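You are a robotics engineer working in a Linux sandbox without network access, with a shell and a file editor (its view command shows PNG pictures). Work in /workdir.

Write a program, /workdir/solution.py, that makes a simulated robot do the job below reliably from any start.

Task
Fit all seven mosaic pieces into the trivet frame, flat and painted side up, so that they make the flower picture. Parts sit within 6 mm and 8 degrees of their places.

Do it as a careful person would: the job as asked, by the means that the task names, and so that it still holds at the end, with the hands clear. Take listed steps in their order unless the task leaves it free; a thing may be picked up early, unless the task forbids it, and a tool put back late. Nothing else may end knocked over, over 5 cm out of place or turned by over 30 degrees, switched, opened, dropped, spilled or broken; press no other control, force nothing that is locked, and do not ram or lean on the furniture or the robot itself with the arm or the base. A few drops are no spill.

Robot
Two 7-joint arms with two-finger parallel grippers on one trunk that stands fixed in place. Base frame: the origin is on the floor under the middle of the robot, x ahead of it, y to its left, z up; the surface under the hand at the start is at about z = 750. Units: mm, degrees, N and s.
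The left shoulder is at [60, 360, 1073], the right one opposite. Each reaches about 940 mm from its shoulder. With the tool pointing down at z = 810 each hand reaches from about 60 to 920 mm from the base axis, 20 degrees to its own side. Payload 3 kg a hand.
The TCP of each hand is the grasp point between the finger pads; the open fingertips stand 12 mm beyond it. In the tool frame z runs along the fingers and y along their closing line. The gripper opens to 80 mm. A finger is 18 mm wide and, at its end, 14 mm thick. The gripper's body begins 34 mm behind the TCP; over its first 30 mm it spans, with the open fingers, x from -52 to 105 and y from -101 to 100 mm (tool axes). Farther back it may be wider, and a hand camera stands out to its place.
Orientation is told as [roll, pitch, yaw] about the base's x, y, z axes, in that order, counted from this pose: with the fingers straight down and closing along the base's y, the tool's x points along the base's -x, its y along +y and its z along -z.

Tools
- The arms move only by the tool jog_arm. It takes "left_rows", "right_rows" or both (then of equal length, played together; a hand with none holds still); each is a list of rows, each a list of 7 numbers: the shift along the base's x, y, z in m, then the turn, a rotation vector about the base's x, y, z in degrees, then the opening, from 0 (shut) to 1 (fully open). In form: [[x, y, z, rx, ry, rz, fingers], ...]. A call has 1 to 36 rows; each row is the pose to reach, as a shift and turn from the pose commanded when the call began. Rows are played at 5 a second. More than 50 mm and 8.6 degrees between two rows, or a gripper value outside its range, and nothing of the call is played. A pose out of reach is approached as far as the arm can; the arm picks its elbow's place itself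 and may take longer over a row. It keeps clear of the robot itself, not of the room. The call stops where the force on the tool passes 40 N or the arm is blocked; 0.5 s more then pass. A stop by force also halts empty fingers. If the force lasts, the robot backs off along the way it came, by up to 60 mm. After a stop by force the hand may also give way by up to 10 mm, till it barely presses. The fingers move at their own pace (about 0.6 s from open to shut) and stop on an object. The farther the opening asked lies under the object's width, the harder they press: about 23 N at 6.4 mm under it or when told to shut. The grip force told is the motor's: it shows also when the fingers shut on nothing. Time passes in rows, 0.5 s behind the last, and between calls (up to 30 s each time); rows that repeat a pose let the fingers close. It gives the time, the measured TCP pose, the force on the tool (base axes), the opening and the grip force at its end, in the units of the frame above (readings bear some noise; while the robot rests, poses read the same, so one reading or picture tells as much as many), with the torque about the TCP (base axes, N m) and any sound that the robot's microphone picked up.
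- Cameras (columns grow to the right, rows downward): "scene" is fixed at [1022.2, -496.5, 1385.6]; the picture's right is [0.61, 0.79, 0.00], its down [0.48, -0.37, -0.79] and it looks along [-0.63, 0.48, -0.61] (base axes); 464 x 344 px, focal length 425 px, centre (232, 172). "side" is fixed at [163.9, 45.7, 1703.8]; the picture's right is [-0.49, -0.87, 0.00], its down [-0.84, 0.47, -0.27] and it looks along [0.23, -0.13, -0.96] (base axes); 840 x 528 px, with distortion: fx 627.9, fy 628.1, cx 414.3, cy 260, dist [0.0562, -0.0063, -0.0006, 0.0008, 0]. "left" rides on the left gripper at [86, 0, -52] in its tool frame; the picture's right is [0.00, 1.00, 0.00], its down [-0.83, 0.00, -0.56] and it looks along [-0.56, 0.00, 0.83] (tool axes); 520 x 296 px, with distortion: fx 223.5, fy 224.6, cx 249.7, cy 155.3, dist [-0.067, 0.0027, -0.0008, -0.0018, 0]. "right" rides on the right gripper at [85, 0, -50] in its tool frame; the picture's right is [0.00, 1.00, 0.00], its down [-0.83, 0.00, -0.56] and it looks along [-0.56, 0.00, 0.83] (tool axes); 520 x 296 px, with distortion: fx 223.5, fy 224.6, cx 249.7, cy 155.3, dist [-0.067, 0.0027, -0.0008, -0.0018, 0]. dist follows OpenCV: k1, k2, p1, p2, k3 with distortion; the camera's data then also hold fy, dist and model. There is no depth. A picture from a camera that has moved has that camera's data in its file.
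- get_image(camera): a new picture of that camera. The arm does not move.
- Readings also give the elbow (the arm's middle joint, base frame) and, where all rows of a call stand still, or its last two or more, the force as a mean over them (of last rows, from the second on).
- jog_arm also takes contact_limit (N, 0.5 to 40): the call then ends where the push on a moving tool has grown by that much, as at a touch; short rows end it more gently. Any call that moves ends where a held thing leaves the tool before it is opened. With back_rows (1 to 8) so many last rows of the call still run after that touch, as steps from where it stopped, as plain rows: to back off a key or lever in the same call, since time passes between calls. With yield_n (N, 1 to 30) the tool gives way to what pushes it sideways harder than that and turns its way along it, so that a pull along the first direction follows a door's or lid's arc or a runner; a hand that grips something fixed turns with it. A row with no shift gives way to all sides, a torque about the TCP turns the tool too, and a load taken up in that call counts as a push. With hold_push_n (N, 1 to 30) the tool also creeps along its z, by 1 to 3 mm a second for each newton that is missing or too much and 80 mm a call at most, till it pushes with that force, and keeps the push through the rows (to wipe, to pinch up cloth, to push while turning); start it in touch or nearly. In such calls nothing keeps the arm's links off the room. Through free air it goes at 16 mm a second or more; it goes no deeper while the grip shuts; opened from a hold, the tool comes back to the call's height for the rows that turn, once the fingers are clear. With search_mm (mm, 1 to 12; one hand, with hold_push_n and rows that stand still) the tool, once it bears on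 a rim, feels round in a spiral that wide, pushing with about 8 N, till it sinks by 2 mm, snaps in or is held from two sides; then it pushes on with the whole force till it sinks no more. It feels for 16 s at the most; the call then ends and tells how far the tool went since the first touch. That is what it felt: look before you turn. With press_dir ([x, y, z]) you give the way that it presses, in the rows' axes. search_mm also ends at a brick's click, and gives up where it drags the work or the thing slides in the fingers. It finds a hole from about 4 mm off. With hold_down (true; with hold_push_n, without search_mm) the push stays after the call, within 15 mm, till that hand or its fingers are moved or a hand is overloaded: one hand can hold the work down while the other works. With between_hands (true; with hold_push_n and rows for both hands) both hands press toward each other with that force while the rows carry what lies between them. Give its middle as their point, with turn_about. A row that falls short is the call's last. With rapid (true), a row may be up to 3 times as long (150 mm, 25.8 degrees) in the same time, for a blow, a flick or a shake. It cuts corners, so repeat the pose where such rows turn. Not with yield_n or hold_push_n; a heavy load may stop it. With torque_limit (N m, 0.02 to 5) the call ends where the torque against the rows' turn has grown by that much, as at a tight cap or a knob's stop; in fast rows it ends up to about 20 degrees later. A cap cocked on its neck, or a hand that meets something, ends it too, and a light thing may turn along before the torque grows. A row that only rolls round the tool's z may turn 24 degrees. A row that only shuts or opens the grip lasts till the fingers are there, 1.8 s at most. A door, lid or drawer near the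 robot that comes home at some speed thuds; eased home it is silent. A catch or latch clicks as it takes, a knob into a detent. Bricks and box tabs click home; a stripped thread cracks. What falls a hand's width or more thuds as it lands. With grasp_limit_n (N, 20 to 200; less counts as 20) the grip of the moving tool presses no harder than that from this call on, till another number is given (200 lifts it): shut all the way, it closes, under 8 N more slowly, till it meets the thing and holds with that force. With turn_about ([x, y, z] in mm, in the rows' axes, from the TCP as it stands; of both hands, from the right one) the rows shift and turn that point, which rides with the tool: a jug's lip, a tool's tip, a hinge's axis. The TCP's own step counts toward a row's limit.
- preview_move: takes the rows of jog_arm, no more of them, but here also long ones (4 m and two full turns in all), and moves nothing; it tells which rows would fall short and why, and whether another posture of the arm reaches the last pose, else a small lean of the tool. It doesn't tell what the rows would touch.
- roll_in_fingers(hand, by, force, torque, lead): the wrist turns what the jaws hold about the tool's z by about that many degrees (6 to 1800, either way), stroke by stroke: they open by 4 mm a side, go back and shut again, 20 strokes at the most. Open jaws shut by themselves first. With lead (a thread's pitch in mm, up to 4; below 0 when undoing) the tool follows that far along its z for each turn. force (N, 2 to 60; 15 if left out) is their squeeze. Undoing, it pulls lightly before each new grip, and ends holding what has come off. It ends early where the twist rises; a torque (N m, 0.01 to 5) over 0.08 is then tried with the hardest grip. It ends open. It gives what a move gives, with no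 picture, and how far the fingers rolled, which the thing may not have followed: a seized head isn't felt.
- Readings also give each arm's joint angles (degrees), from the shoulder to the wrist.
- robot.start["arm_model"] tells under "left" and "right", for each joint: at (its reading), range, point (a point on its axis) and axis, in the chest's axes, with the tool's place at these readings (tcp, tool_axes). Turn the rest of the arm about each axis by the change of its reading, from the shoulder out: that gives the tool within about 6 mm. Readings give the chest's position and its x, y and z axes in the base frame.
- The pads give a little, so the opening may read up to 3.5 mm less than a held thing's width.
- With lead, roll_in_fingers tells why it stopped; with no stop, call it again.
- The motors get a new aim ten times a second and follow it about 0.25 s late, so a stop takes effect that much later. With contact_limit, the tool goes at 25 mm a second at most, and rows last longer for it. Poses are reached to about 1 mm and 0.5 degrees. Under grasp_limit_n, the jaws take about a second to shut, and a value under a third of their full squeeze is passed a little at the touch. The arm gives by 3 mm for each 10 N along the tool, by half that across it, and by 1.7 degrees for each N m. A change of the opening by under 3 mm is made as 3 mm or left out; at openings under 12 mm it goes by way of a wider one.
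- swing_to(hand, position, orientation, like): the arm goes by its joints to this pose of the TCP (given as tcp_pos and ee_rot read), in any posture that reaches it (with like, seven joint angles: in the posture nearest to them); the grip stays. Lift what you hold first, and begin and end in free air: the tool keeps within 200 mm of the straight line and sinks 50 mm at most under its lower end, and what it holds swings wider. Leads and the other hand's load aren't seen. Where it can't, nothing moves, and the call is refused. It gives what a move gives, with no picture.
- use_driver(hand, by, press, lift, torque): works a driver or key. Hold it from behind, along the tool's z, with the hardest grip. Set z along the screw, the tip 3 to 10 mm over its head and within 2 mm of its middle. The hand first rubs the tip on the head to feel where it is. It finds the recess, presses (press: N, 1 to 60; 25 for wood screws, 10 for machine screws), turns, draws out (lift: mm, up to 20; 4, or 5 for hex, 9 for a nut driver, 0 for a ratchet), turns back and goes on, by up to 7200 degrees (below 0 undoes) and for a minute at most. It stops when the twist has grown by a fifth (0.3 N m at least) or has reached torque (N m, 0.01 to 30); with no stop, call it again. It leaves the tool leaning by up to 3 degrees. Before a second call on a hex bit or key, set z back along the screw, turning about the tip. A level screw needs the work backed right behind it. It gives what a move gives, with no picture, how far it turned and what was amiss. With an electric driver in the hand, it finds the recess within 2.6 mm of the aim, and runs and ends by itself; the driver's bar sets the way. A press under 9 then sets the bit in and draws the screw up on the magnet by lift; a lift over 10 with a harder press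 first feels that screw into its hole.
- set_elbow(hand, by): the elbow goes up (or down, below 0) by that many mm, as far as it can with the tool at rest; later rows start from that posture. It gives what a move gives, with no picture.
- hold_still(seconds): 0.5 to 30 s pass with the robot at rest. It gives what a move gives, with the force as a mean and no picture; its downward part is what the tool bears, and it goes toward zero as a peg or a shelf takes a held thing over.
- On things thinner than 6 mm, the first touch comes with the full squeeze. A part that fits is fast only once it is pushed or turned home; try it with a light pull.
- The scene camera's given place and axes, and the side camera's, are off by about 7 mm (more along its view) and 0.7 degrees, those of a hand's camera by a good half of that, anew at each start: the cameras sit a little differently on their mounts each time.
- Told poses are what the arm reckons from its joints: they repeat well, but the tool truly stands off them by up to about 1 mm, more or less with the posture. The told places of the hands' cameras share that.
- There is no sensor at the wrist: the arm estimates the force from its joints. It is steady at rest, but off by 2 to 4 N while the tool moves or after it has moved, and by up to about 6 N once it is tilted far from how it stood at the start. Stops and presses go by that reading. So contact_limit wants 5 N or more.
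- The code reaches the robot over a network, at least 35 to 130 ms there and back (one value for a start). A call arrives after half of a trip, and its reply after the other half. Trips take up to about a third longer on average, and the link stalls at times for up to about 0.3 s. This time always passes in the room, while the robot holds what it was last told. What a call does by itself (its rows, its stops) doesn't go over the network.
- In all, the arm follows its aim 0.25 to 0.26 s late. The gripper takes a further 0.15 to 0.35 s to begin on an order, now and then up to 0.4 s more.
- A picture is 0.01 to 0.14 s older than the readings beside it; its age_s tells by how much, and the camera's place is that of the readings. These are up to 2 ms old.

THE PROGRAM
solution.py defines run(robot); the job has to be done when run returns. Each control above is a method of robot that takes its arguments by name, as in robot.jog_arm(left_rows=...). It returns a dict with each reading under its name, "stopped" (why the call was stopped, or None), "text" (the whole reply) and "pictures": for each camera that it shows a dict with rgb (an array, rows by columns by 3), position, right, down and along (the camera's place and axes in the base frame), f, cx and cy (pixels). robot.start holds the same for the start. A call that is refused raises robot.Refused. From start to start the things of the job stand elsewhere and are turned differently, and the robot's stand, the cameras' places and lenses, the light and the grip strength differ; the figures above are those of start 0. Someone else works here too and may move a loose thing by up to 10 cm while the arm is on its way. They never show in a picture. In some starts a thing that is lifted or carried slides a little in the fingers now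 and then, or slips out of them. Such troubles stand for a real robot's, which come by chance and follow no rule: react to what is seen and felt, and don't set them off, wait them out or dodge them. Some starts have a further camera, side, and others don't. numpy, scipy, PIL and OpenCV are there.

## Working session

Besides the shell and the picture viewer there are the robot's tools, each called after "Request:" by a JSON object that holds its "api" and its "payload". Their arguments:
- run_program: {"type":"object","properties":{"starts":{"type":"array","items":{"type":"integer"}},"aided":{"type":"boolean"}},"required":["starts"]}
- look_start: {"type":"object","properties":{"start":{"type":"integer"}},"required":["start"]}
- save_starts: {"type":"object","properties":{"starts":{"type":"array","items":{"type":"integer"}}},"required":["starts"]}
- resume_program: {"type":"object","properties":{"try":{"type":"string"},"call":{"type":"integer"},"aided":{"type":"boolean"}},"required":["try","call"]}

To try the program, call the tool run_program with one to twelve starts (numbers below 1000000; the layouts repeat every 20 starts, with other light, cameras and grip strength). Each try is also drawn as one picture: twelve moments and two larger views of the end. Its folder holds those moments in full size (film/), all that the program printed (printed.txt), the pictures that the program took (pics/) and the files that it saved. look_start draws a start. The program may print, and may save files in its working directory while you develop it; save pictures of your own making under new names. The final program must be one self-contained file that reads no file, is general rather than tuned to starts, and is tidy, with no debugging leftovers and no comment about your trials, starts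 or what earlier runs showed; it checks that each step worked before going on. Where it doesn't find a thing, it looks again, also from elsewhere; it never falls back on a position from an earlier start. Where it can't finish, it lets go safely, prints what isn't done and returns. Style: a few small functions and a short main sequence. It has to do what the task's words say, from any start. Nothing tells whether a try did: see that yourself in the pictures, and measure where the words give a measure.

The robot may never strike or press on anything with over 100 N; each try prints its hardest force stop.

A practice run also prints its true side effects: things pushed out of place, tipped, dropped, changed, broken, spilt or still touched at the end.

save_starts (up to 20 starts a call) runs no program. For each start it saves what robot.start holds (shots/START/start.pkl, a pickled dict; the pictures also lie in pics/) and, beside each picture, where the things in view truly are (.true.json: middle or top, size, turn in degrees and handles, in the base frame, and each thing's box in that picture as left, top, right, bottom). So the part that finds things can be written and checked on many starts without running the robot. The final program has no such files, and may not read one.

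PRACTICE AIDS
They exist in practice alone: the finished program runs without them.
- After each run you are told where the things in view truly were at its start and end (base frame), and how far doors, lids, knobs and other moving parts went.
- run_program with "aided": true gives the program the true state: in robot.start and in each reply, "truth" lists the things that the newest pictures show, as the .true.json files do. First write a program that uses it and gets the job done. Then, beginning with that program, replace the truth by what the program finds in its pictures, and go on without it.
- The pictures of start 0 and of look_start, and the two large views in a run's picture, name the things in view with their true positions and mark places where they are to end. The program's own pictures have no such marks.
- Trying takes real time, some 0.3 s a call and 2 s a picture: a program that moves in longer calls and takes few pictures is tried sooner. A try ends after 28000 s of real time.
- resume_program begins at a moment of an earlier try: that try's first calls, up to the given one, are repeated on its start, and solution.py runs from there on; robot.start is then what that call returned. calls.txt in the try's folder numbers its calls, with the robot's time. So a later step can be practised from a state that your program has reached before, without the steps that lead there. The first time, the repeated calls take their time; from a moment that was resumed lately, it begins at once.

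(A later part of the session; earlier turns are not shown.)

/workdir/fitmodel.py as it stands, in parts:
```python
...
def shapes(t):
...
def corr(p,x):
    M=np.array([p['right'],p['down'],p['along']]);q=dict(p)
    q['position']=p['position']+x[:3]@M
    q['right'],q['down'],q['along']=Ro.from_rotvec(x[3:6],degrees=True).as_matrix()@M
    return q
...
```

```bash
cd /workdir; cat > solution.py <<'E'
"""Fits the seven mosaic pieces into the trivet frame.

Lengths are in mm and angles in degrees. A pose is a 4x4 matrix. That of a piece lies in the
middle of its painted face, that of the frame in the middle of its rim, and that of a hand at
its TCP, with z pointing back along the fingers and y along their closing line.
"""
from collections import namedtuple
from itertools import product

import cv2
import numpy as np
from numpy.linalg import inv, norm
from scipy.optimize import least_squares
from scipy.spatial import ConvexHull
from scipy.spatial.transform import Rotation

TABLE = 750.0                   # height of the table; each hand checks it by touch
THICK = 12.0                    # of the pieces and of the frame
RECESS = 4.0                    # the frame's floor below its rim
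INNER, OUTER = 66.5, 79.0       # half widths of the frame
TIP = 12.5                      # fingertips beyond the TCP
PLAY = 4.0                      # between an opened finger and what it is to hold
DEEP, SHALLOW = 6.0, 4.5        # how far the fingertips reach down the sides of a piece
FRAME, CENTRE = "trivet frame", "flower centre"

# Outlines in the finished picture, in the order of laying: each piece leaves room for the
# fingers that bring the next, and only the centre has to be let go above its place.
OUTLINES = {
    "two dots": [(-65.5, 13.0), (-30.1, 9.2), (-15.1, 27.1), (-24.0, 65.5), (-65.5, 65.5)],
    "three dots": [(12.5, -33.2), (18.4, -65.5), (65.5, -65.5), (65.5, -12.4), (36.9, -8.9)],
    "side petals": [(21.3, 22.2), (37.3, -7.0), (65.5, -10.4), (65.5, 65.5), (47.8, 65.5)],
    "leaves": [(-65.5, -65.5), (-62.1, -65.5), (-21.6, -22.6), (-30.3, 7.4), (-65.5, 11.0)],
    "top petals": [(-13.2, 27.5), (19.5, 23.4), (45.5, 65.5), (-21.9, 65.5)],
    "stem": [(16.5, -65.5), (10.7, -33.9), (-19.8, -23.6), (-59.4, -65.5)],
    CENTRE: [(-28.8, 8.0), (-19.4, -21.4), (11.5, -31.4), (35.1, -7.5), (19.5, 21.5), (-13.5, 25.2)],
}
WHITE, BLUE, PALE, GREEN = (220, 222, 215), (35, 68, 165), (135, 178, 228), (52, 122, 68)
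YELLOW, ORANGE, OCHRE, BROWN = (208, 162, 15), (190, 82, 35), (120, 115, 90), (105, 80, 60)
SQUARE = np.array([(-1.0, -1), (1, -1), (1, 1), (-1, 1)])

# How far a fit may take a pose from where it was expected: x, y, z, then turns about them.
FLAT = (20, 20, 0.3, 0.15, 0.15, 20)
FREE = (20, 20, 10, 8, 8, 20)

Edges = namedtuple("Edges", "points normals colours faces probes outline")
Piece = namedtuple("Piece", "outline home edges grips")
Grip = namedtuple("Grip", "pose width cost")
Sighting = namedtuple("Sighting", "pose score outline points pixels normals")
Plan = namedtuple("Plan", "cost hand grip depth")


class Again(Exception):
    """A step didn't work out and is to be planned anew."""


class Stuck(Exception):
    """The job can't be finished."""


# ---------------------------------------------------------------------------- geometry

def pose_at(x=0.0, y=0.0, z=0.0, yaw=0.0, pitch=0.0, roll=0.0):
    pose = np.eye(4)
    pose[:3, :3] = Rotation.from_euler("xyz", [roll, pitch, yaw], degrees=True).as_matrix()
    pose[:3, 3] = x, y, z
    return pose


def nudged(pose, step):
    """The pose shifted by step[:3] and turned about its origin by the vector step[3:]."""
    new = pose.copy()
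    new[:3, 3] += step[:3]
    new[:3, :3] = Rotation.from_rotvec(step[3:], degrees=True).as_matrix() @ pose[:3, :3]
    return new


def step_between(old, new):
    turn = Rotation.from_matrix(new[:3, :3] @ old[:3, :3].T).as_rotvec(degrees=True)
    return np.r_[new[:3, 3] - old[:3, 3], turn]


def shifted(pose, x=0.0, y=0.0, z=0.0):
    new = pose.copy()
    new[:3, 3] += x, y, z
    return new


def yaw_of(pose):
    return np.degrees(np.arctan2(pose[1, 0] - pose[0, 1], pose[0, 0] + pose[1, 1]))


def tilt_of(pose):
    return np.degrees(np.arccos(np.clip(pose[2, 2], -1, 1)))


def levelled(pose, z):
    return pose_at(pose[0, 3], pose[1, 3], z, yaw_of(pose))


def in_space(points, z=0.0):
    return np.column_stack([points, np.full(len(points), z)])


def apply(pose, points):
    return points @ pose[:3, :3].T + pose[:3, 3]


def sides(polygon):
    """Outward normals of a counter-clockwise polygon's sides, and their offsets."""
    run = np.roll(polygon, -1, axis=0) - polygon
    normals = run[:, ::-1] * (1, -1) / norm(run, axis=1, keepdims=True)
    return normals, (normals * polygon).sum(1)


def outside(polygon, points):
    """How far points lie outside a convex polygon; negative inside."""
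    normals, offsets = sides(polygon)
    return (points[:, :2] @ normals.T - offsets).max(1)


def gap(one, other):
    """The room between two convex polygons; negative where they overlap."""
    (normals, offsets), (other_normals, other_offsets) = sides(one), sides(other)
    return max((other @ normals.T - offsets).min(0).max(),
               (one @ other_normals.T - other_offsets).min(0).max())


def walk(polygon, spacing):
    """Evenly spaced points round a polygon, with the outward normal at each."""
    ring = np.vstack([polygon, polygon[:1]])
    ends = np.r_[0, np.cumsum(norm(np.diff(ring, axis=0), axis=1))]
    way = np.arange(spacing / 2, ends[-1], spacing)
    points = np.column_stack([np.interp(way, ends, column) for column in ring.T])
    return points, sides(polygon)[0][np.searchsorted(ends, way) - 1]


def prism(pose, polygon, low, high):
    """The bounding planes of a solid, as rows that are negative inside it."""
    normals, offsets = sides(polygon)
    walls = np.column_stack([in_space(normals), -offsets])
    return np.vstack([walls, (0, 0, 1, -high), (0, 0, -1, low)]) @ inv(pose)


# ---------------------------------------------------------------------------- the mosaic

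def stroke(base, tip, widths):
    """A brush stroke from base to tip, with these half widths along it."""
    run = np.subtract(tip, base)
    spine = base + np.linspace(0, 1, len(widths))[:, None] * run
    across = np.outer(widths, (run[1], -run[0])) / norm(run)
    return np.vstack([spine + across, (spine - across)[::-1]])


def leaf(base, tip, width):
    return stroke(base, tip, 0.01 + width * np.sin(np.pi * np.linspace(0, 1, 21) ** 1.29))


def polar(radius, angle):
    return radius * np.array([np.cos(np.radians(angle)), np.sin(np.radians(angle))]).T


def disc(middle, radius):
    return middle + polar(radius, np.arange(0, 360, 10))


def painting():
    """The flower picture as polygons with their colours, from the lowest coat up."""
    heart = np.array([10.63, 14.64])
    stem = [(5.6, 4.4), (-2.7, -14.6), (-13.2, -29.1), (-30.5, -42.4), (-49.2, -49.2)]
    leaves = [((-7.7, -22.7), (-38.1, -17.3)), ((-7.7, -22.7), (15.6, -42.2)),
              ((-26.5, -39.9), (-39.6, -21.5)), ((-26.5, -39.9), (-4.6, -44.5))]
    petals = [(80, 6.8, 39.8, 9.25, BLUE), (80, 11.7, 32.1, 3.0, PALE), (102.5, 26.5, 41.2, 2.1, ORANGE)]
    dots = [(-43.9, 44.1), (-46.5, 26.7), (46.5, -26.6), (45.1, -42.6), (30.5, -46.6)]
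    coats = [(SQUARE * 61.8, BLUE), (SQUARE * 59.1, WHITE)]
    coats += [(stroke(a, b, (1.1, 1.1)), GREEN) for a, b in zip(stem, stem[1:])]
    coats += [(leaf(a, b, 5.9), GREEN) for a, b in leaves]
    coats += [(leaf(heart + polar(base, angle + turn), heart + polar(tip, angle + turn), width), colour)
              for angle, base, tip, width, colour in petals for turn in range(0, 360, 45)]
    coats += [(disc(heart, 11.4), YELLOW), (disc(heart, 4.7), ORANGE)]
    return coats + [(disc(dot, 3.7), OCHRE) for dot in dots]


def colour_at(coats, points):
    colours = np.tile(np.float32(WHITE), (len(points), 1))
    for polygon, colour in coats:
        colours[outside(polygon, points) < 0] = colour
    return colours


def piece_edges(outline, middle, coats):
    """Points on the outline and on the paint's borders, with the step in colour at each."""
    walks = [walk(polygon, 1.2) for polygon in [outline] + [coat[0] for coat in coats]]
    points, normals = (np.vstack(part) for part in zip(*walks))
    rim = np.arange(len(points)) < len(walks[0][0])
    inner, deeper, outer, farther = (colour_at(coats, points + k * normals) for k in (-0.3, -1.4, 0.3, 1.4))
    outer[rim] = farther[rim] = BROWN
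    keep = (inner == deeper).all(1) & (outer == farther).all(1) & (norm(outer - inner, axis=1) > 60)
    keep &= np.where(rim, norm(points[:, None] - outline, axis=2).min(1) > 2, outside(outline, points) < -1.5)
    points, step = in_space(points[keep] - middle), (outer - inner)[keep]
    return Edges(points, in_space(normals[keep]), step / norm(step, axis=1, keepdims=True),
                 np.tile((0.0, 0, 1), (len(points), 1)), points + (0, 0, 0.5), rim[keep])


def frame_edges():
    """Where the light floor ends: at the foot of the far walls, at the lip of the near ones."""
    points, normals = walk(SQUARE * INNER, 1.5)
    keep = np.abs(points).min(1) < INNER - 6
    points, normals = points[keep], in_space(normals[keep])
    probes = in_space(points, 0.5 - RECESS) - 6 * normals
    colours = np.full((2 * len(points), 3), -3 ** -0.5)
    return Edges(np.vstack([in_space(points, -RECESS), in_space(points)]), np.vstack([normals] * 2), colours,
                 np.vstack([-normals, normals]), np.vstack([probes] * 2), np.ones(len(colours), bool))


def grips_on(outline):
    """Ways to hold a piece: one pad flat on a side, the other on a corner or a near-parallel side."""
    points, normals = walk(outline, 0.25)
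    for (normal, offset), centre in product(zip(*sides(outline)), range(-20, 21, 2)):
        along = np.array([normal[1], -normal[0]])
        slide, depth = points @ along - centre, offset - points @ normal
        flat = slide[(np.abs(slide) < 8.5) & (depth < 0.01)]
        if len(flat) * 0.25 < 12:
            continue
        far = np.argmax(np.where(np.abs(slide) < 8.5, depth, 0))
        slant = np.degrees(np.arccos(np.clip(-normals[far] @ normal, -1, 1))) * (abs(slide[far]) > 6.5)
        if depth[far] < 80 - 2 * PLAY and slant < 20 and flat.min() - 0.5 < slide[far] < flat.max() + 0.5:
            pose = pose_at(*(centre * along + (offset - depth[far] / 2) * normal),
                           yaw=np.degrees(np.arctan2(along[1], along[0])))
            cost = slant / 3 + abs(centre) / 2 + abs(centre + slide[far]) / 4 + (68 - len(flat)) / 10
            for turn, pitch in product((0, 180), (0, 15, -15, 30)):
                rise = TIP * np.cos(np.radians(pitch)) + 9 * np.sin(np.radians(abs(pitch)))
                yield Grip(pose @ pose_at(z=rise, yaw=turn, pitch=pitch), depth[far], cost + 2 * abs(pitch))


def make_piece(corners):
    outline = np.array(corners)
    moments = cv2.moments(outline.astype(np.float32))
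    middle = np.array([moments["m10"], moments["m01"]]) / moments["m00"]
    return Piece(outline - middle, pose_at(*middle, THICK - RECESS), piece_edges(outline, middle, painting()),
                 sorted(grips_on(outline - middle), key=lambda grip: grip.cost))


PIECES = {name: make_piece(corners) for name, corners in OUTLINES.items()}
EDGES = {FRAME: frame_edges(), **{name: piece.edges for name, piece in PIECES.items()}}


def footprint(name, pose):
    outline = SQUARE * OUTER if name == FRAME else PIECES[name].outline
    return apply(pose, in_space(outline))[:, :2]


def joined(parts):
    """The edges of several things, given with their poses, as those of one."""
    moved = [Edges(apply(pose, e.points), e.normals @ pose[:3, :3].T, e.colours,
                   e.faces @ pose[:3, :3].T, apply(pose, e.probes), e.outline) for e, pose in parts]
    return Edges(*map(np.concatenate, zip(*moved)))


# ---------------------------------------------------------------------------- seeing

class Picture:
    def __init__(self, data, mount, fingers):
        self.lens, self.fingers = data, fingers
        self.rgb = cv2.GaussianBlur(data["rgb"].astype(np.float32), (0, 0), 0.6)
        self.pose = np.eye(4)
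        self.pose[:3] = np.column_stack([data[key] for key in ("right", "down", "along", "position")])
        self.pose = self.pose @ mount

    def project(self, points):
        local = (points - self.pose[:3, 3]) @ self.pose[:3, :3]
        x, y = np.clip(local[:, :2] / np.maximum(local[:, 2:], 1), -3, 3).T
        k1, k2, p1, p2, k3 = self.lens.get("dist", np.zeros(5))
        r = x * x + y * y
        radial = 1 + r * (k1 + r * (k2 + r * k3))
        u = x * radial + 2 * p1 * x * y + p2 * (r + 2 * x * x)
        v = y * radial + 2 * p2 * x * y + p1 * (r + 2 * y * y)
        focal = self.lens["f"], self.lens.get("fy", self.lens["f"])
        return np.column_stack([u, v]) * focal + (self.lens["cx"], self.lens["cy"])

    def colours(self, pixels):
        return cv2.remap(self.rgb, pixels.astype(np.float32), None, cv2.INTER_LINEAR, None, cv2.BORDER_REPLICATE)

    def shows(self, points, solids=()):
        """Which points lie in the picture, with neither a finger nor a solid in front."""
        pixels = self.project(points)
        shown = ((pixels > 3) & (pixels < np.subtract(self.rgb.shape[1::-1], 4))).all(1)
        for planes in [*solids, *self.fingers]:
            here, there = points @ planes[:, :3].T + planes[:, 3], planes @ self.pose[:, 3]
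            crossing = here / (here - there + 1e-9)
            enters = np.where(here >= there, crossing, 0).max(1).clip(0)
            shown &= enters >= np.where(here < there, crossing, 1).min(1).clip(None, 1)
        return shown

    def visible(self, edges, pose, solids):
        placed = joined([(edges, pose)])
        facing = ((self.pose[:3, 3] - placed.points) * placed.faces).sum(1) > 0
        shown = facing & self.shows(placed.points, solids) & self.shows(placed.probes, solids)
        return Edges(*(column[shown] for column in edges))

    def match(self, edges, pose, reach):
        """For each edge point the pixel within reach where its step in colour is strongest."""
        def pixels_of(points):
            return self.project(apply(pose, points))
        pixels = pixels_of(edges.points)
        run = pixels_of(edges.points + 0.1 * np.cross((0, 0, 1), edges.normals)) - pixels
        normals = run[:, ::-1] * (1, -1) / (norm(run, axis=1, keepdims=True) + 1e-9)
        scale = 10 * ((pixels_of(edges.points + 0.1 * edges.normals) - pixels) * normals).sum(1)
        normals *= np.sign(scale)[:, None]
        span = np.maximum(reach * np.abs(scale), 1.5)
        shifts = np.arange(-np.ceil(span.max()) - 1, np.ceil(span.max()) + 1.1, 0.5)
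        profile = self.colours(pixels[:, None] + shifts[:, None] * normals[:, None])
        slope = ((profile[:, 2:] - profile[:, :-2]) * edges.colours[:, None]).sum(2)
        before, here, after, shifts = slope[:, :-2], slope[:, 1:-1], slope[:, 2:], shifts[2:-2]
        peaks = np.where((here >= before) & (here > after) & (np.abs(shifts) <= span[:, None]), here, 0)
        best = np.arange(len(pixels)), peaks.argmax(1)
        bend = np.minimum(before + after - 2 * here, -1e-6)
        shift = (shifts + 0.25 * (before - after) / bend)[best]
        return pixels + shift[:, None] * normals, normals, peaks[best] > 9, span

    def misfit(self, pose, points, pixels, normals):
        return ((self.project(apply(pose, points)) - pixels) * normals).sum(1)

    def fit(self, edges, start, freedom, solids=(), reaches=(3, 3, 2, 1.5, 1, 0.7, 0.5)):
        """Draws a pose onto the edges in the picture; None if too little of the thing is in view."""
        step, prior = np.zeros(6), np.diag(0.3 / np.square(freedom))
        for reach in reaches:
            pose = nudged(start, step)
            shown = self.visible(edges, pose, solids)
            if len(shown.points) < 60 or shown.outline.sum() < 30:
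                return None
            pixels, normals, found, span = self.match(shown, pose, reach)
            matches = shown.points[found], pixels[found], normals[found]
            errors = self.misfit(pose, *matches)
            slopes = np.column_stack([self.misfit(nudged(start, step + small), *matches) - errors
                                      for small in 0.01 * np.eye(6)]) / 0.01
            change = np.zeros(6)
            for _ in range(3):
                weighted = slopes.T / (1 + np.square((errors + slopes @ change) / (span[found] / 3)))
                change = -np.linalg.solve(weighted @ slopes + prior, weighted @ errors + prior @ step)
            step += change
        good = found.copy()
        good[found] = np.abs(errors + slopes @ change) < 0.7
        return Sighting(nudged(start, step), good.mean(), good[shown.outline].mean(),
                        shown.points[good], pixels[good], normals[good])

    def plan_view(self, centre, radius, grain):
        """Directions of the edges round a point, as seen from straight above on a level plane."""
        steps = np.arange(-radius, radius + grain / 2, grain)
        points = centre + in_space(np.stack(np.meshgrid(steps, steps), -1).reshape(-1, 2))
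        size = len(steps), len(steps), -1
        light = cv2.GaussianBlur(self.colours(self.project(points).reshape(size)).min(2), (0, 0), 0.8)
        slopes = np.dstack(np.gradient(light)[::-1])
        slopes *= self.shows(points).reshape(size) / np.sqrt(np.square(slopes).sum(2, keepdims=True) + 60)
        return slopes, centre[:2] - radius

    def search(self, shapes, centre, radius, turns=range(0, 360, 6)):
        """Guesses for each shape: the poses on the level of centre that suit the picture best."""
        grain = np.clip(norm(self.pose[:3, 3] - centre) / 130, 1.2, 2.2)
        extent = {name: norm(edges.points[:, :2], axis=1).max() + grain for name, edges in shapes.items()}
        view, corner = self.plan_view(centre, radius + max(extent.values()) + grain, grain)
        guesses = {}
        for name, edges in shapes.items():
            half = int(extent[name] / grain) + 1
            scores = np.array([cv2.matchTemplate(view, stencil(edges, turn, grain, half), cv2.TM_CCORR)
                               for turn in turns])
            best, guesses[name] = scores.max(0), []
            for _ in range(4):
                row, column = np.unravel_index(best.argmax(), best.shape)
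                place = corner + grain * (np.array([column, row]) + half)
                guesses[name].append(pose_at(*place, centre[2], turns[scores[:, row, column].argmax()]))
                cv2.circle(best, (int(column), int(row)), int(8 / grain), -1e9, -1)
        return guesses


def stencil(edges, turn, grain, half):
    """A shape's edge directions, dark to light, drawn as Picture.plan_view gives them."""
    turned = joined([(edges, pose_at(yaw=turn))])
    cells = np.round(turned.points[:, :2] / grain).astype(int) + half
    drawn = np.zeros((2 * half + 1, 2 * half + 1, 2), np.float32)
    np.add.at(drawn, (cells[:, 1], cells[:, 0]), turned.normals[:, :2] * edges.colours.sum(1)[:, None].clip(-1, 1))
    return drawn


def convincing(sighting):
    """Glare can wash the paint out, so the outline alone may be enough."""
    return sighting is not None and (sighting.score > 0.68 or sighting.outline > 0.8)


def merit(sighting):
    return sighting.score + sighting.outline if sighting else 0.0
E
cat > t_vis.py <<'E'
import time,pickle,json,sys
t=time.time()
from solution import *
print('import',time.time()-t)
for n,p in PIECES.items(): print(n,p.home[:2,3].round(1),len(p.edges.points),p.edges.outline.sum(),len(p.grips)//8,[(g.pose[:2,3].round().tolist(),round(yaw_of(g.pose)),round(g.width),round(g.cost,1)) for g in p.grips[:6:2]])
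NAMES=[CENTRE,'two dots','top petals','side petals','three dots','stem','leaves']
def truth(s):
    for c in('scene','side'):
        L=json.load(open(f'shots/{s%20}/pics/000_{c}.true.json'))['things'];M=[u for u in L if 'mosaic' in u['name']]
        if len(M)==7: break
    T={n:tpose(n,u) for n,u in zip(NAMES,M)};u=[u for u in L if 'trivet' in u['name']][0];T[FRAME]=pose_at(*u['centre'][:2],762,u['yaw']);return T
def tpose(n,u):
    O=PIECES[n].outline;return pose_at(*u['centre'][:2],u['centre'][2]+6,u['yaw'])@pose_at(*-(O.min(0)+O.max(0))/2)
def fingers(tool,w):
    return [prism(tool,SQUARE*(x,y)+(0,s*(w/2+y-1)),lo,hi) for s in(-1,1) for x,y,lo,hi in((10,9,-13,8),(12,15,8,45))]
if __name__=='__main__':
  np.set_printoptions(suppress=True,linewidth=200)
  for s in range(0,20,3):
    st=pickle.load(open(f'shots/{s}/start.pkl','rb'));T=truth(s)
    for h in('left',):
        pic=Picture(st['pictures'][h],np.eye(4),fingers(pose_at(*st[h+'_tcp_pos']),80))
        t=time.time();c=np.r_[pic.pose[0,3]+150,pic.pose[1,3],762];G=pic.search(EDGES,c,230);t1=time.time()-t
        print(s,h,'t',round(t1,1))
        for n,gs in G.items():
            F=[f for f in(pic.fit(EDGES[n],g,FREE) for g in gs) if f]
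            ok=lambda f:norm(f.pose[:2,3]-T[n][:2,3])<20
            print(f'  {n:14}',pic.shows(T[n][None,:3,3])[0],[(('OK' if ok(f) else 'x'),round(f.score,2).item(),round(f.outline,2).item()) for f in F],[step_between(T[n],f.pose).round(1) for f in F[:1] if ok(f)])
E
python3 t_vis.py
```

```text
import 3.137040615081787
two dots [-42.6  38.2] 341 141 67 [([-3.0, 2.0], -130, 63, np.float64(1.5)), ([-1.0, 4.0], -130, 63, np.float64(3.0)), ([0.0, -1.0], 0, 56, np.float64(4.1))]
three dots [ 41.7 -39.4] 349 139 60 [([4.0, -4.0], 45, 60, np.float64(0.4)), ([0.0, 2.0], -180, 57, np.float64(1.2)), ([2.0, -5.0], 45, 60, np.float64(1.4))]
side petals [48.4 25.9] 352 138 7 [([-5.0, 0.0], -90, 44, np.float64(1.0)), ([-5.0, 2.0], -90, 44, np.float64(2.0)), ([-5.0, -2.0], -90, 44, np.float64(2.0))]
leaves [-48.2 -21. ] 296 148 28 [([5.0, 0.0], 90, 44, np.float64(0.4)), ([5.0, -2.0], 90, 44, np.float64(1.4)), ([5.0, 2.0], 90, 44, np.float64(1.4))]
top petals [ 8.5 47.7] 306 124 42 [([-6.0, 3.0], -122, 57, np.float64(0.2)), ([-5.0, 5.0], -122, 57, np.float64(1.2)), ([-7.0, 2.0], -122, 57, np.float64(1.2))]
stem [-15.7 -49.2] 323 142 31 [([0.0, 5.0], -180, 42, np.float64(1.0)), ([2.0, 5.0], -180, 42, np.float64(2.0)), ([-2.0, 5.0], -180, 42, np.float64(2.0))]
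flower centre [ 2.1 -1.7] 308 113 63 [([0.0, -2.0], -62, 55, np.float64(2.8)), ([-1.0, 1.0], -135, 58, np.float64(3.0)), ([1.0, 2.0], -135, 58, np.float64(3.0))]
0 left t 26.8
  trivet frame   True [('OK', 1.0, 1.0), ('OK', 0.91, 0.91), ('OK', 0.72, 0.72), ('OK', 0.71, 0.71)] [array([ 1.4, -4.8,  3.2, -0.6,  0.2, 90.1])]
  two dots       False [('x', 0.5, 0.49), ('x', 0.41, 0.34), ('x', 0.41, 0.36), ('x', 0.48, 0.45)] []
  three dots     False [('x', 0.46, 0.43), ('x', 0.43, 0.37), ('x', 0.4, 0.31), ('x', 0.38, 0.36)] []
  side petals    False [('x', 0.55, 0.52), ('x', 0.6, 0.52), ('x', 0.58, 0.53), ('x', 0.45, 0.39)] []
  leaves         True [('x', 0.61, 0.47), ('x', 0.58, 0.41), ('x', 0.61, 0.49), ('x', 0.43, 0.32)] []
  top petals     True [('OK', 0.97, 0.94), ('OK', 0.54, 0.46), ('OK', 0.55, 0.51), ('OK', 0.54, 0.53)] [array([ 1.5, -3.6,  5.7, -0.5,  3.5, -0.7])]
  stem           False [('x', 0.7, 0.7), ('x', 0.59, 0.51), ('x', 0.6, 0.44), ('x', 0.41, 0.33)] []
  flower centre  False [('x', 0.36, 0.38), ('x', 0.32, 0.32), ('x', 0.35, 0.08), ('x', 0.22, 0.13)] []
3 left t 27.3
  trivet frame   True [('OK', 1.0, 1.0), ('OK', 0.8, 0.8), ('OK', 0.73, 0.73), ('OK', 0.83, 0.83)] [array([ 8.2,  0.6, -4.6, -0.3, -0.6, -0.3])]
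  two dots       True [('x', 0.78, 0.7), ('OK', 0.91, 1.0), ('x', 0.41, 0.35), ('x', 0.54, 0.48)] []
  three dots     True [('OK', 0.99, 0.99), ('OK', 0.5, 0.63), ('x', 0.42, 0.44), ('x', 0.7, 0.78)] [array([ 7. ,  2.3, -4.9, -0.4, -2. ,  0.1])]
  side petals    True [('OK', 0.93, 0.98), ('x', 0.6, 0.67), ('x', 0.44, 0.41), ('x', 0.67, 0.67)] [array([ 6.1,  2.3, -3.9,  0.1, -2.5,  0.5])]
  leaves         True [('OK', 0.98, 0.97), ('x', 0.74, 0.63), ('OK', 0.99, 0.98), ('x', 0.77, 0.75)] [array([ 6.4,  0.7, -4.7, -0.3, -1. ,  0.4])]
  top petals     True [('OK', 0.93, 0.97), ('x', 0.38, 0.27), ('x', 0.51, 0.52), ('x', 0.62, 0.54)] [array([ 2.6,  1.7,  1. , -1.5, -0.9, -1.1])]
  stem           True [('x', 0.66, 0.61), ('x', 0.6, 0.58), ('x', 0.54, 0.52), ('x', 0.79, 0.87)] []
  flower centre  False [('x', 0.24, 0.36), ('x', 0.35, 0.33), ('x', 0.17, 0.14), ('x', 0.37, 0.59)] []
6 left t 28.7
  trivet frame   True [('OK', 1.0, 1.0), ('OK', 0.71, 0.71), ('OK', 0.8, 0.8), ('OK', 0.77, 0.77)] [array([  2.4,  -0.3, -10.8,  -0.5,  -0.1, -90.5])]
  two dots       True [('x', 0.76, 0.69), ('OK', 1.0, 0.99), ('x', 0.42, 0.37), ('x', 0.5, 0.54)] []
  three dots     True [('OK', 1.0, 0.99), ('x', 0.76, 0.7), ('x', 0.45, 0.37), ('OK', 0.46, 0.35)] [array([ 1.5,  0.8, -9.3, -0.5,  0.9, -0.5])]
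  side petals    True [('OK', 0.97, 0.93), ('x', 0.59, 0.58), ('OK', 0.58, 0.46), ('x', 0.5, 0.45)] [array([ 0.7,  1.1, -7.4, -1.1,  1.2, -0.6])]
  leaves         False [('x', 0.77, 0.72), ('x', 0.52, 0.46), ('x', 0.62, 0.51), ('x', 0.54, 0.49)] []
  top petals     True [('OK', 0.96, 0.97), ('x', 0.52, 0.48), ('x', 0.58, 0.71), ('x', 0.66, 0.56)] [array([-1.2,  0.4, -2.9, -0.8,  2.5, -1.1])]
  stem           True [('x', 0.62, 0.54), ('x', 0.76, 0.85), ('x', 0.63, 0.58), ('x', 0.58, 0.54)] []
  flower centre  False [('x', 0.31, 0.36), ('x', 0.24, 0.5), ('x', 0.25, 0.25), ('x', 0.23, 0.19)] []
9 left t 28.2
  trivet frame   True [('x', 0.51, 0.51), ('x', 0.55, 0.55), ('x', 0.28, 0.28), ('x', 0.28, 0.28)] []
  two dots       True [('x', 0.79, 0.82), ('x', 0.45, 0.42), ('x', 0.49, 0.45), ('x', 0.57, 0.7)] []
  three dots     True [('OK', 0.95, 0.99), ('x', 0.49, 0.43), ('x', 0.44, 0.47), ('x', 0.53, 0.4)] [array([-7.1, -7.5,  2.4,  0.6,  0.3, -0.3])]
  side petals    True [('OK', 0.99, 0.99), ('x', 0.68, 0.78), ('x', 0.63, 0.59), ('x', 0.63, 0.64)] [array([-4.5, -7.2, -0.2, -1.2, -1.9, -0.8])]
  leaves         True [('OK', 0.93, 0.94), ('OK', 0.94, 0.95), ('x', 0.78, 0.7), ('x', 0.74, 0.76)] [array([-9.6, -5.5,  7. ,  0. , -1.1, -0.5])]
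  top petals     True [('OK', 0.89, 0.99), ('x', 0.75, 0.54), ('x', 0.61, 0.55), ('x', 0.59, 0.62)] [array([-9.2, -9.5,  4.3,  2.3,  0.5,  0.3])]
  stem           True [('x', 0.67, 0.64), ('x', 0.64, 0.58), ('x', 0.63, 0.55), ('x', 0.63, 0.58)] []
  flower centre  True [('x', 0.35, 0.12), ('x', 0.35, 0.35), ('x', 0.29, 0.56), ('x', 0.28, 0.27)] []
12 left t 29.0
  trivet frame   True [('OK', 1.0, 1.0), ('OK', 0.81, 0.81), ('x', 0.7, 0.7), ('OK', 0.79, 0.79)] [array([  4.5,   6.8,  -8.6,  -0. ,  -0. , -89.5])]
  two dots       True [('x', 0.78, 0.74), ('x', 0.46, 0.48), ('x', 0.66, 0.7), ('OK', 0.38, 0.46)] []
  three dots     True [('OK', 0.99, 0.99), ('OK', 0.45, 0.52), ('x', 0.47, 0.4), ('x', 0.68, 0.51)] [array([ 2. ,  8.9, -4.8,  0. ,  0.7,  0.4])]
  side petals    True [('OK', 1.0, 1.0), ('OK', 1.0, 1.0), ('x', 0.55, 0.49), ('x', 0.44, 0.43)] [array([ 2. ,  7.7, -6. , -0.4,  0.3,  1. ])]
  leaves         False [('x', 0.91, 0.86), ('x', 0.62, 0.47), ('x', 0.44, 0.35), ('x', 0.63, 0.51)] []
  top petals     True [('OK', 0.94, 0.91), ('x', 0.68, 0.69), ('x', 0.55, 0.54), ('x', 0.49, 0.48)] [array([ 1.1,  8.2, -4.9,  1.7,  0.9,  0.5])]
  stem           False [('x', 0.79, 0.69), ('x', 0.75, 0.84), ('x', 0.6, 0.54), ('x', 0.77, 0.79)] []
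  flower centre  False [('x', 0.2, 0.11), ('x', 0.25, 0.51), ('x', 0.26, 0.51), ('x', 0.2, 0.12)] []
15 left t 27.4
  trivet frame   True [('OK', 0.99, 0.99), ('OK', 0.83, 0.83), ('OK', 0.82, 0.82), ('OK', 0.75, 0.75)] [array([ 1.5, -1. , -2. ,  0.2, -0.1, -0.2])]
  two dots       True [('x', 0.8, 0.83), ('OK', 0.89, 0.95), ('x', 0.45, 0.37), ('OK', 0.33, 0.43)] []
  three dots     True [('OK', 0.97, 0.98), ('x', 0.72, 0.84), ('x', 0.5, 0.59), ('OK', 0.48, 0.54)] [array([-1.7,  1.7,  3.7, -1.5,  0.7, -0.8])]
  side petals    True [('OK', 0.78, 0.97), ('x', 0.49, 0.56), ('OK', 0.77, 0.93), ('x', 0.28, 0.55)] [array([ 0.9,  0.6, -0.4, -0.5, -1.7, -0.3])]
  leaves         False [('x', 0.52, 0.66), ('x', 0.33, 0.59), ('x', 0.34, 0.64), ('x', 0.31, 0.62)] []
  top petals     True [('OK', 0.87, 0.97), ('x', 0.64, 0.54), ('x', 0.63, 0.69), ('x', 0.56, 0.56)] [array([-3.2,  3.2,  3.5, -2.6, -0.3, -1.8])]
  stem           False [('x', 0.77, 0.87), ('x', 0.63, 0.61), ('x', 0.56, 0.58), ('x', 0.5, 0.58)] []
  flower centre  True [('x', 0.37, 0.42), ('x', 0.3, 0.44), ('x', 0.22, 0.26), ('x', 0.2, 0.19)] []
18 left t 29.1
  trivet frame   True [('OK', 1.0, 1.0), ('OK', 0.98, 0.98), ('x', 0.73, 0.73), ('x', 0.74, 0.74)] [array([ 3.6,  3.6, -9.7,  0.4, -0.4, 89.4])]
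  two dots       True [('x', 0.84, 0.87), ('OK', 0.88, 1.0), ('x', 0.49, 0.49), ('x', 0.46, 0.42)] []
  three dots     True [('OK', 0.97, 0.99), ('x', 0.66, 0.81), ('x', 0.39, 0.54), ('x', 0.44, 0.48)] [array([ 3.3,  4.6, -5.2, -0.1, -0.4, -1.1])]
  side petals    True [('OK', 0.98, 0.99), ('OK', 0.54, 0.64), ('x', 0.68, 0.67), ('x', 0.56, 0.54)] [array([ 2. ,  6.7, -3.5,  4.7, -2.2,  0.9])]
  leaves         True [('x', 0.74, 0.72), ('x', 0.64, 0.58), ('x', 0.59, 0.51), ('x', 0.58, 0.48)] []
  top petals     True [('OK', 0.91, 0.99), ('x', 0.7, 0.48), ('x', 0.62, 0.6), ('x', 0.57, 0.55)] [array([-6.1,  1.6,  5.6, -1.1, -0.1, -1.7])]
  stem           True [('x', 0.62, 0.52), ('x', 0.62, 0.6), ('x', 0.8, 0.87), ('x', 0.58, 0.54)] []
  flower centre  True [('x', 0.29, 0.46), ('x', 0.27, 0.35), ('x', 0.34, 0.14), ('x', 0.48, 0.51)] []
```

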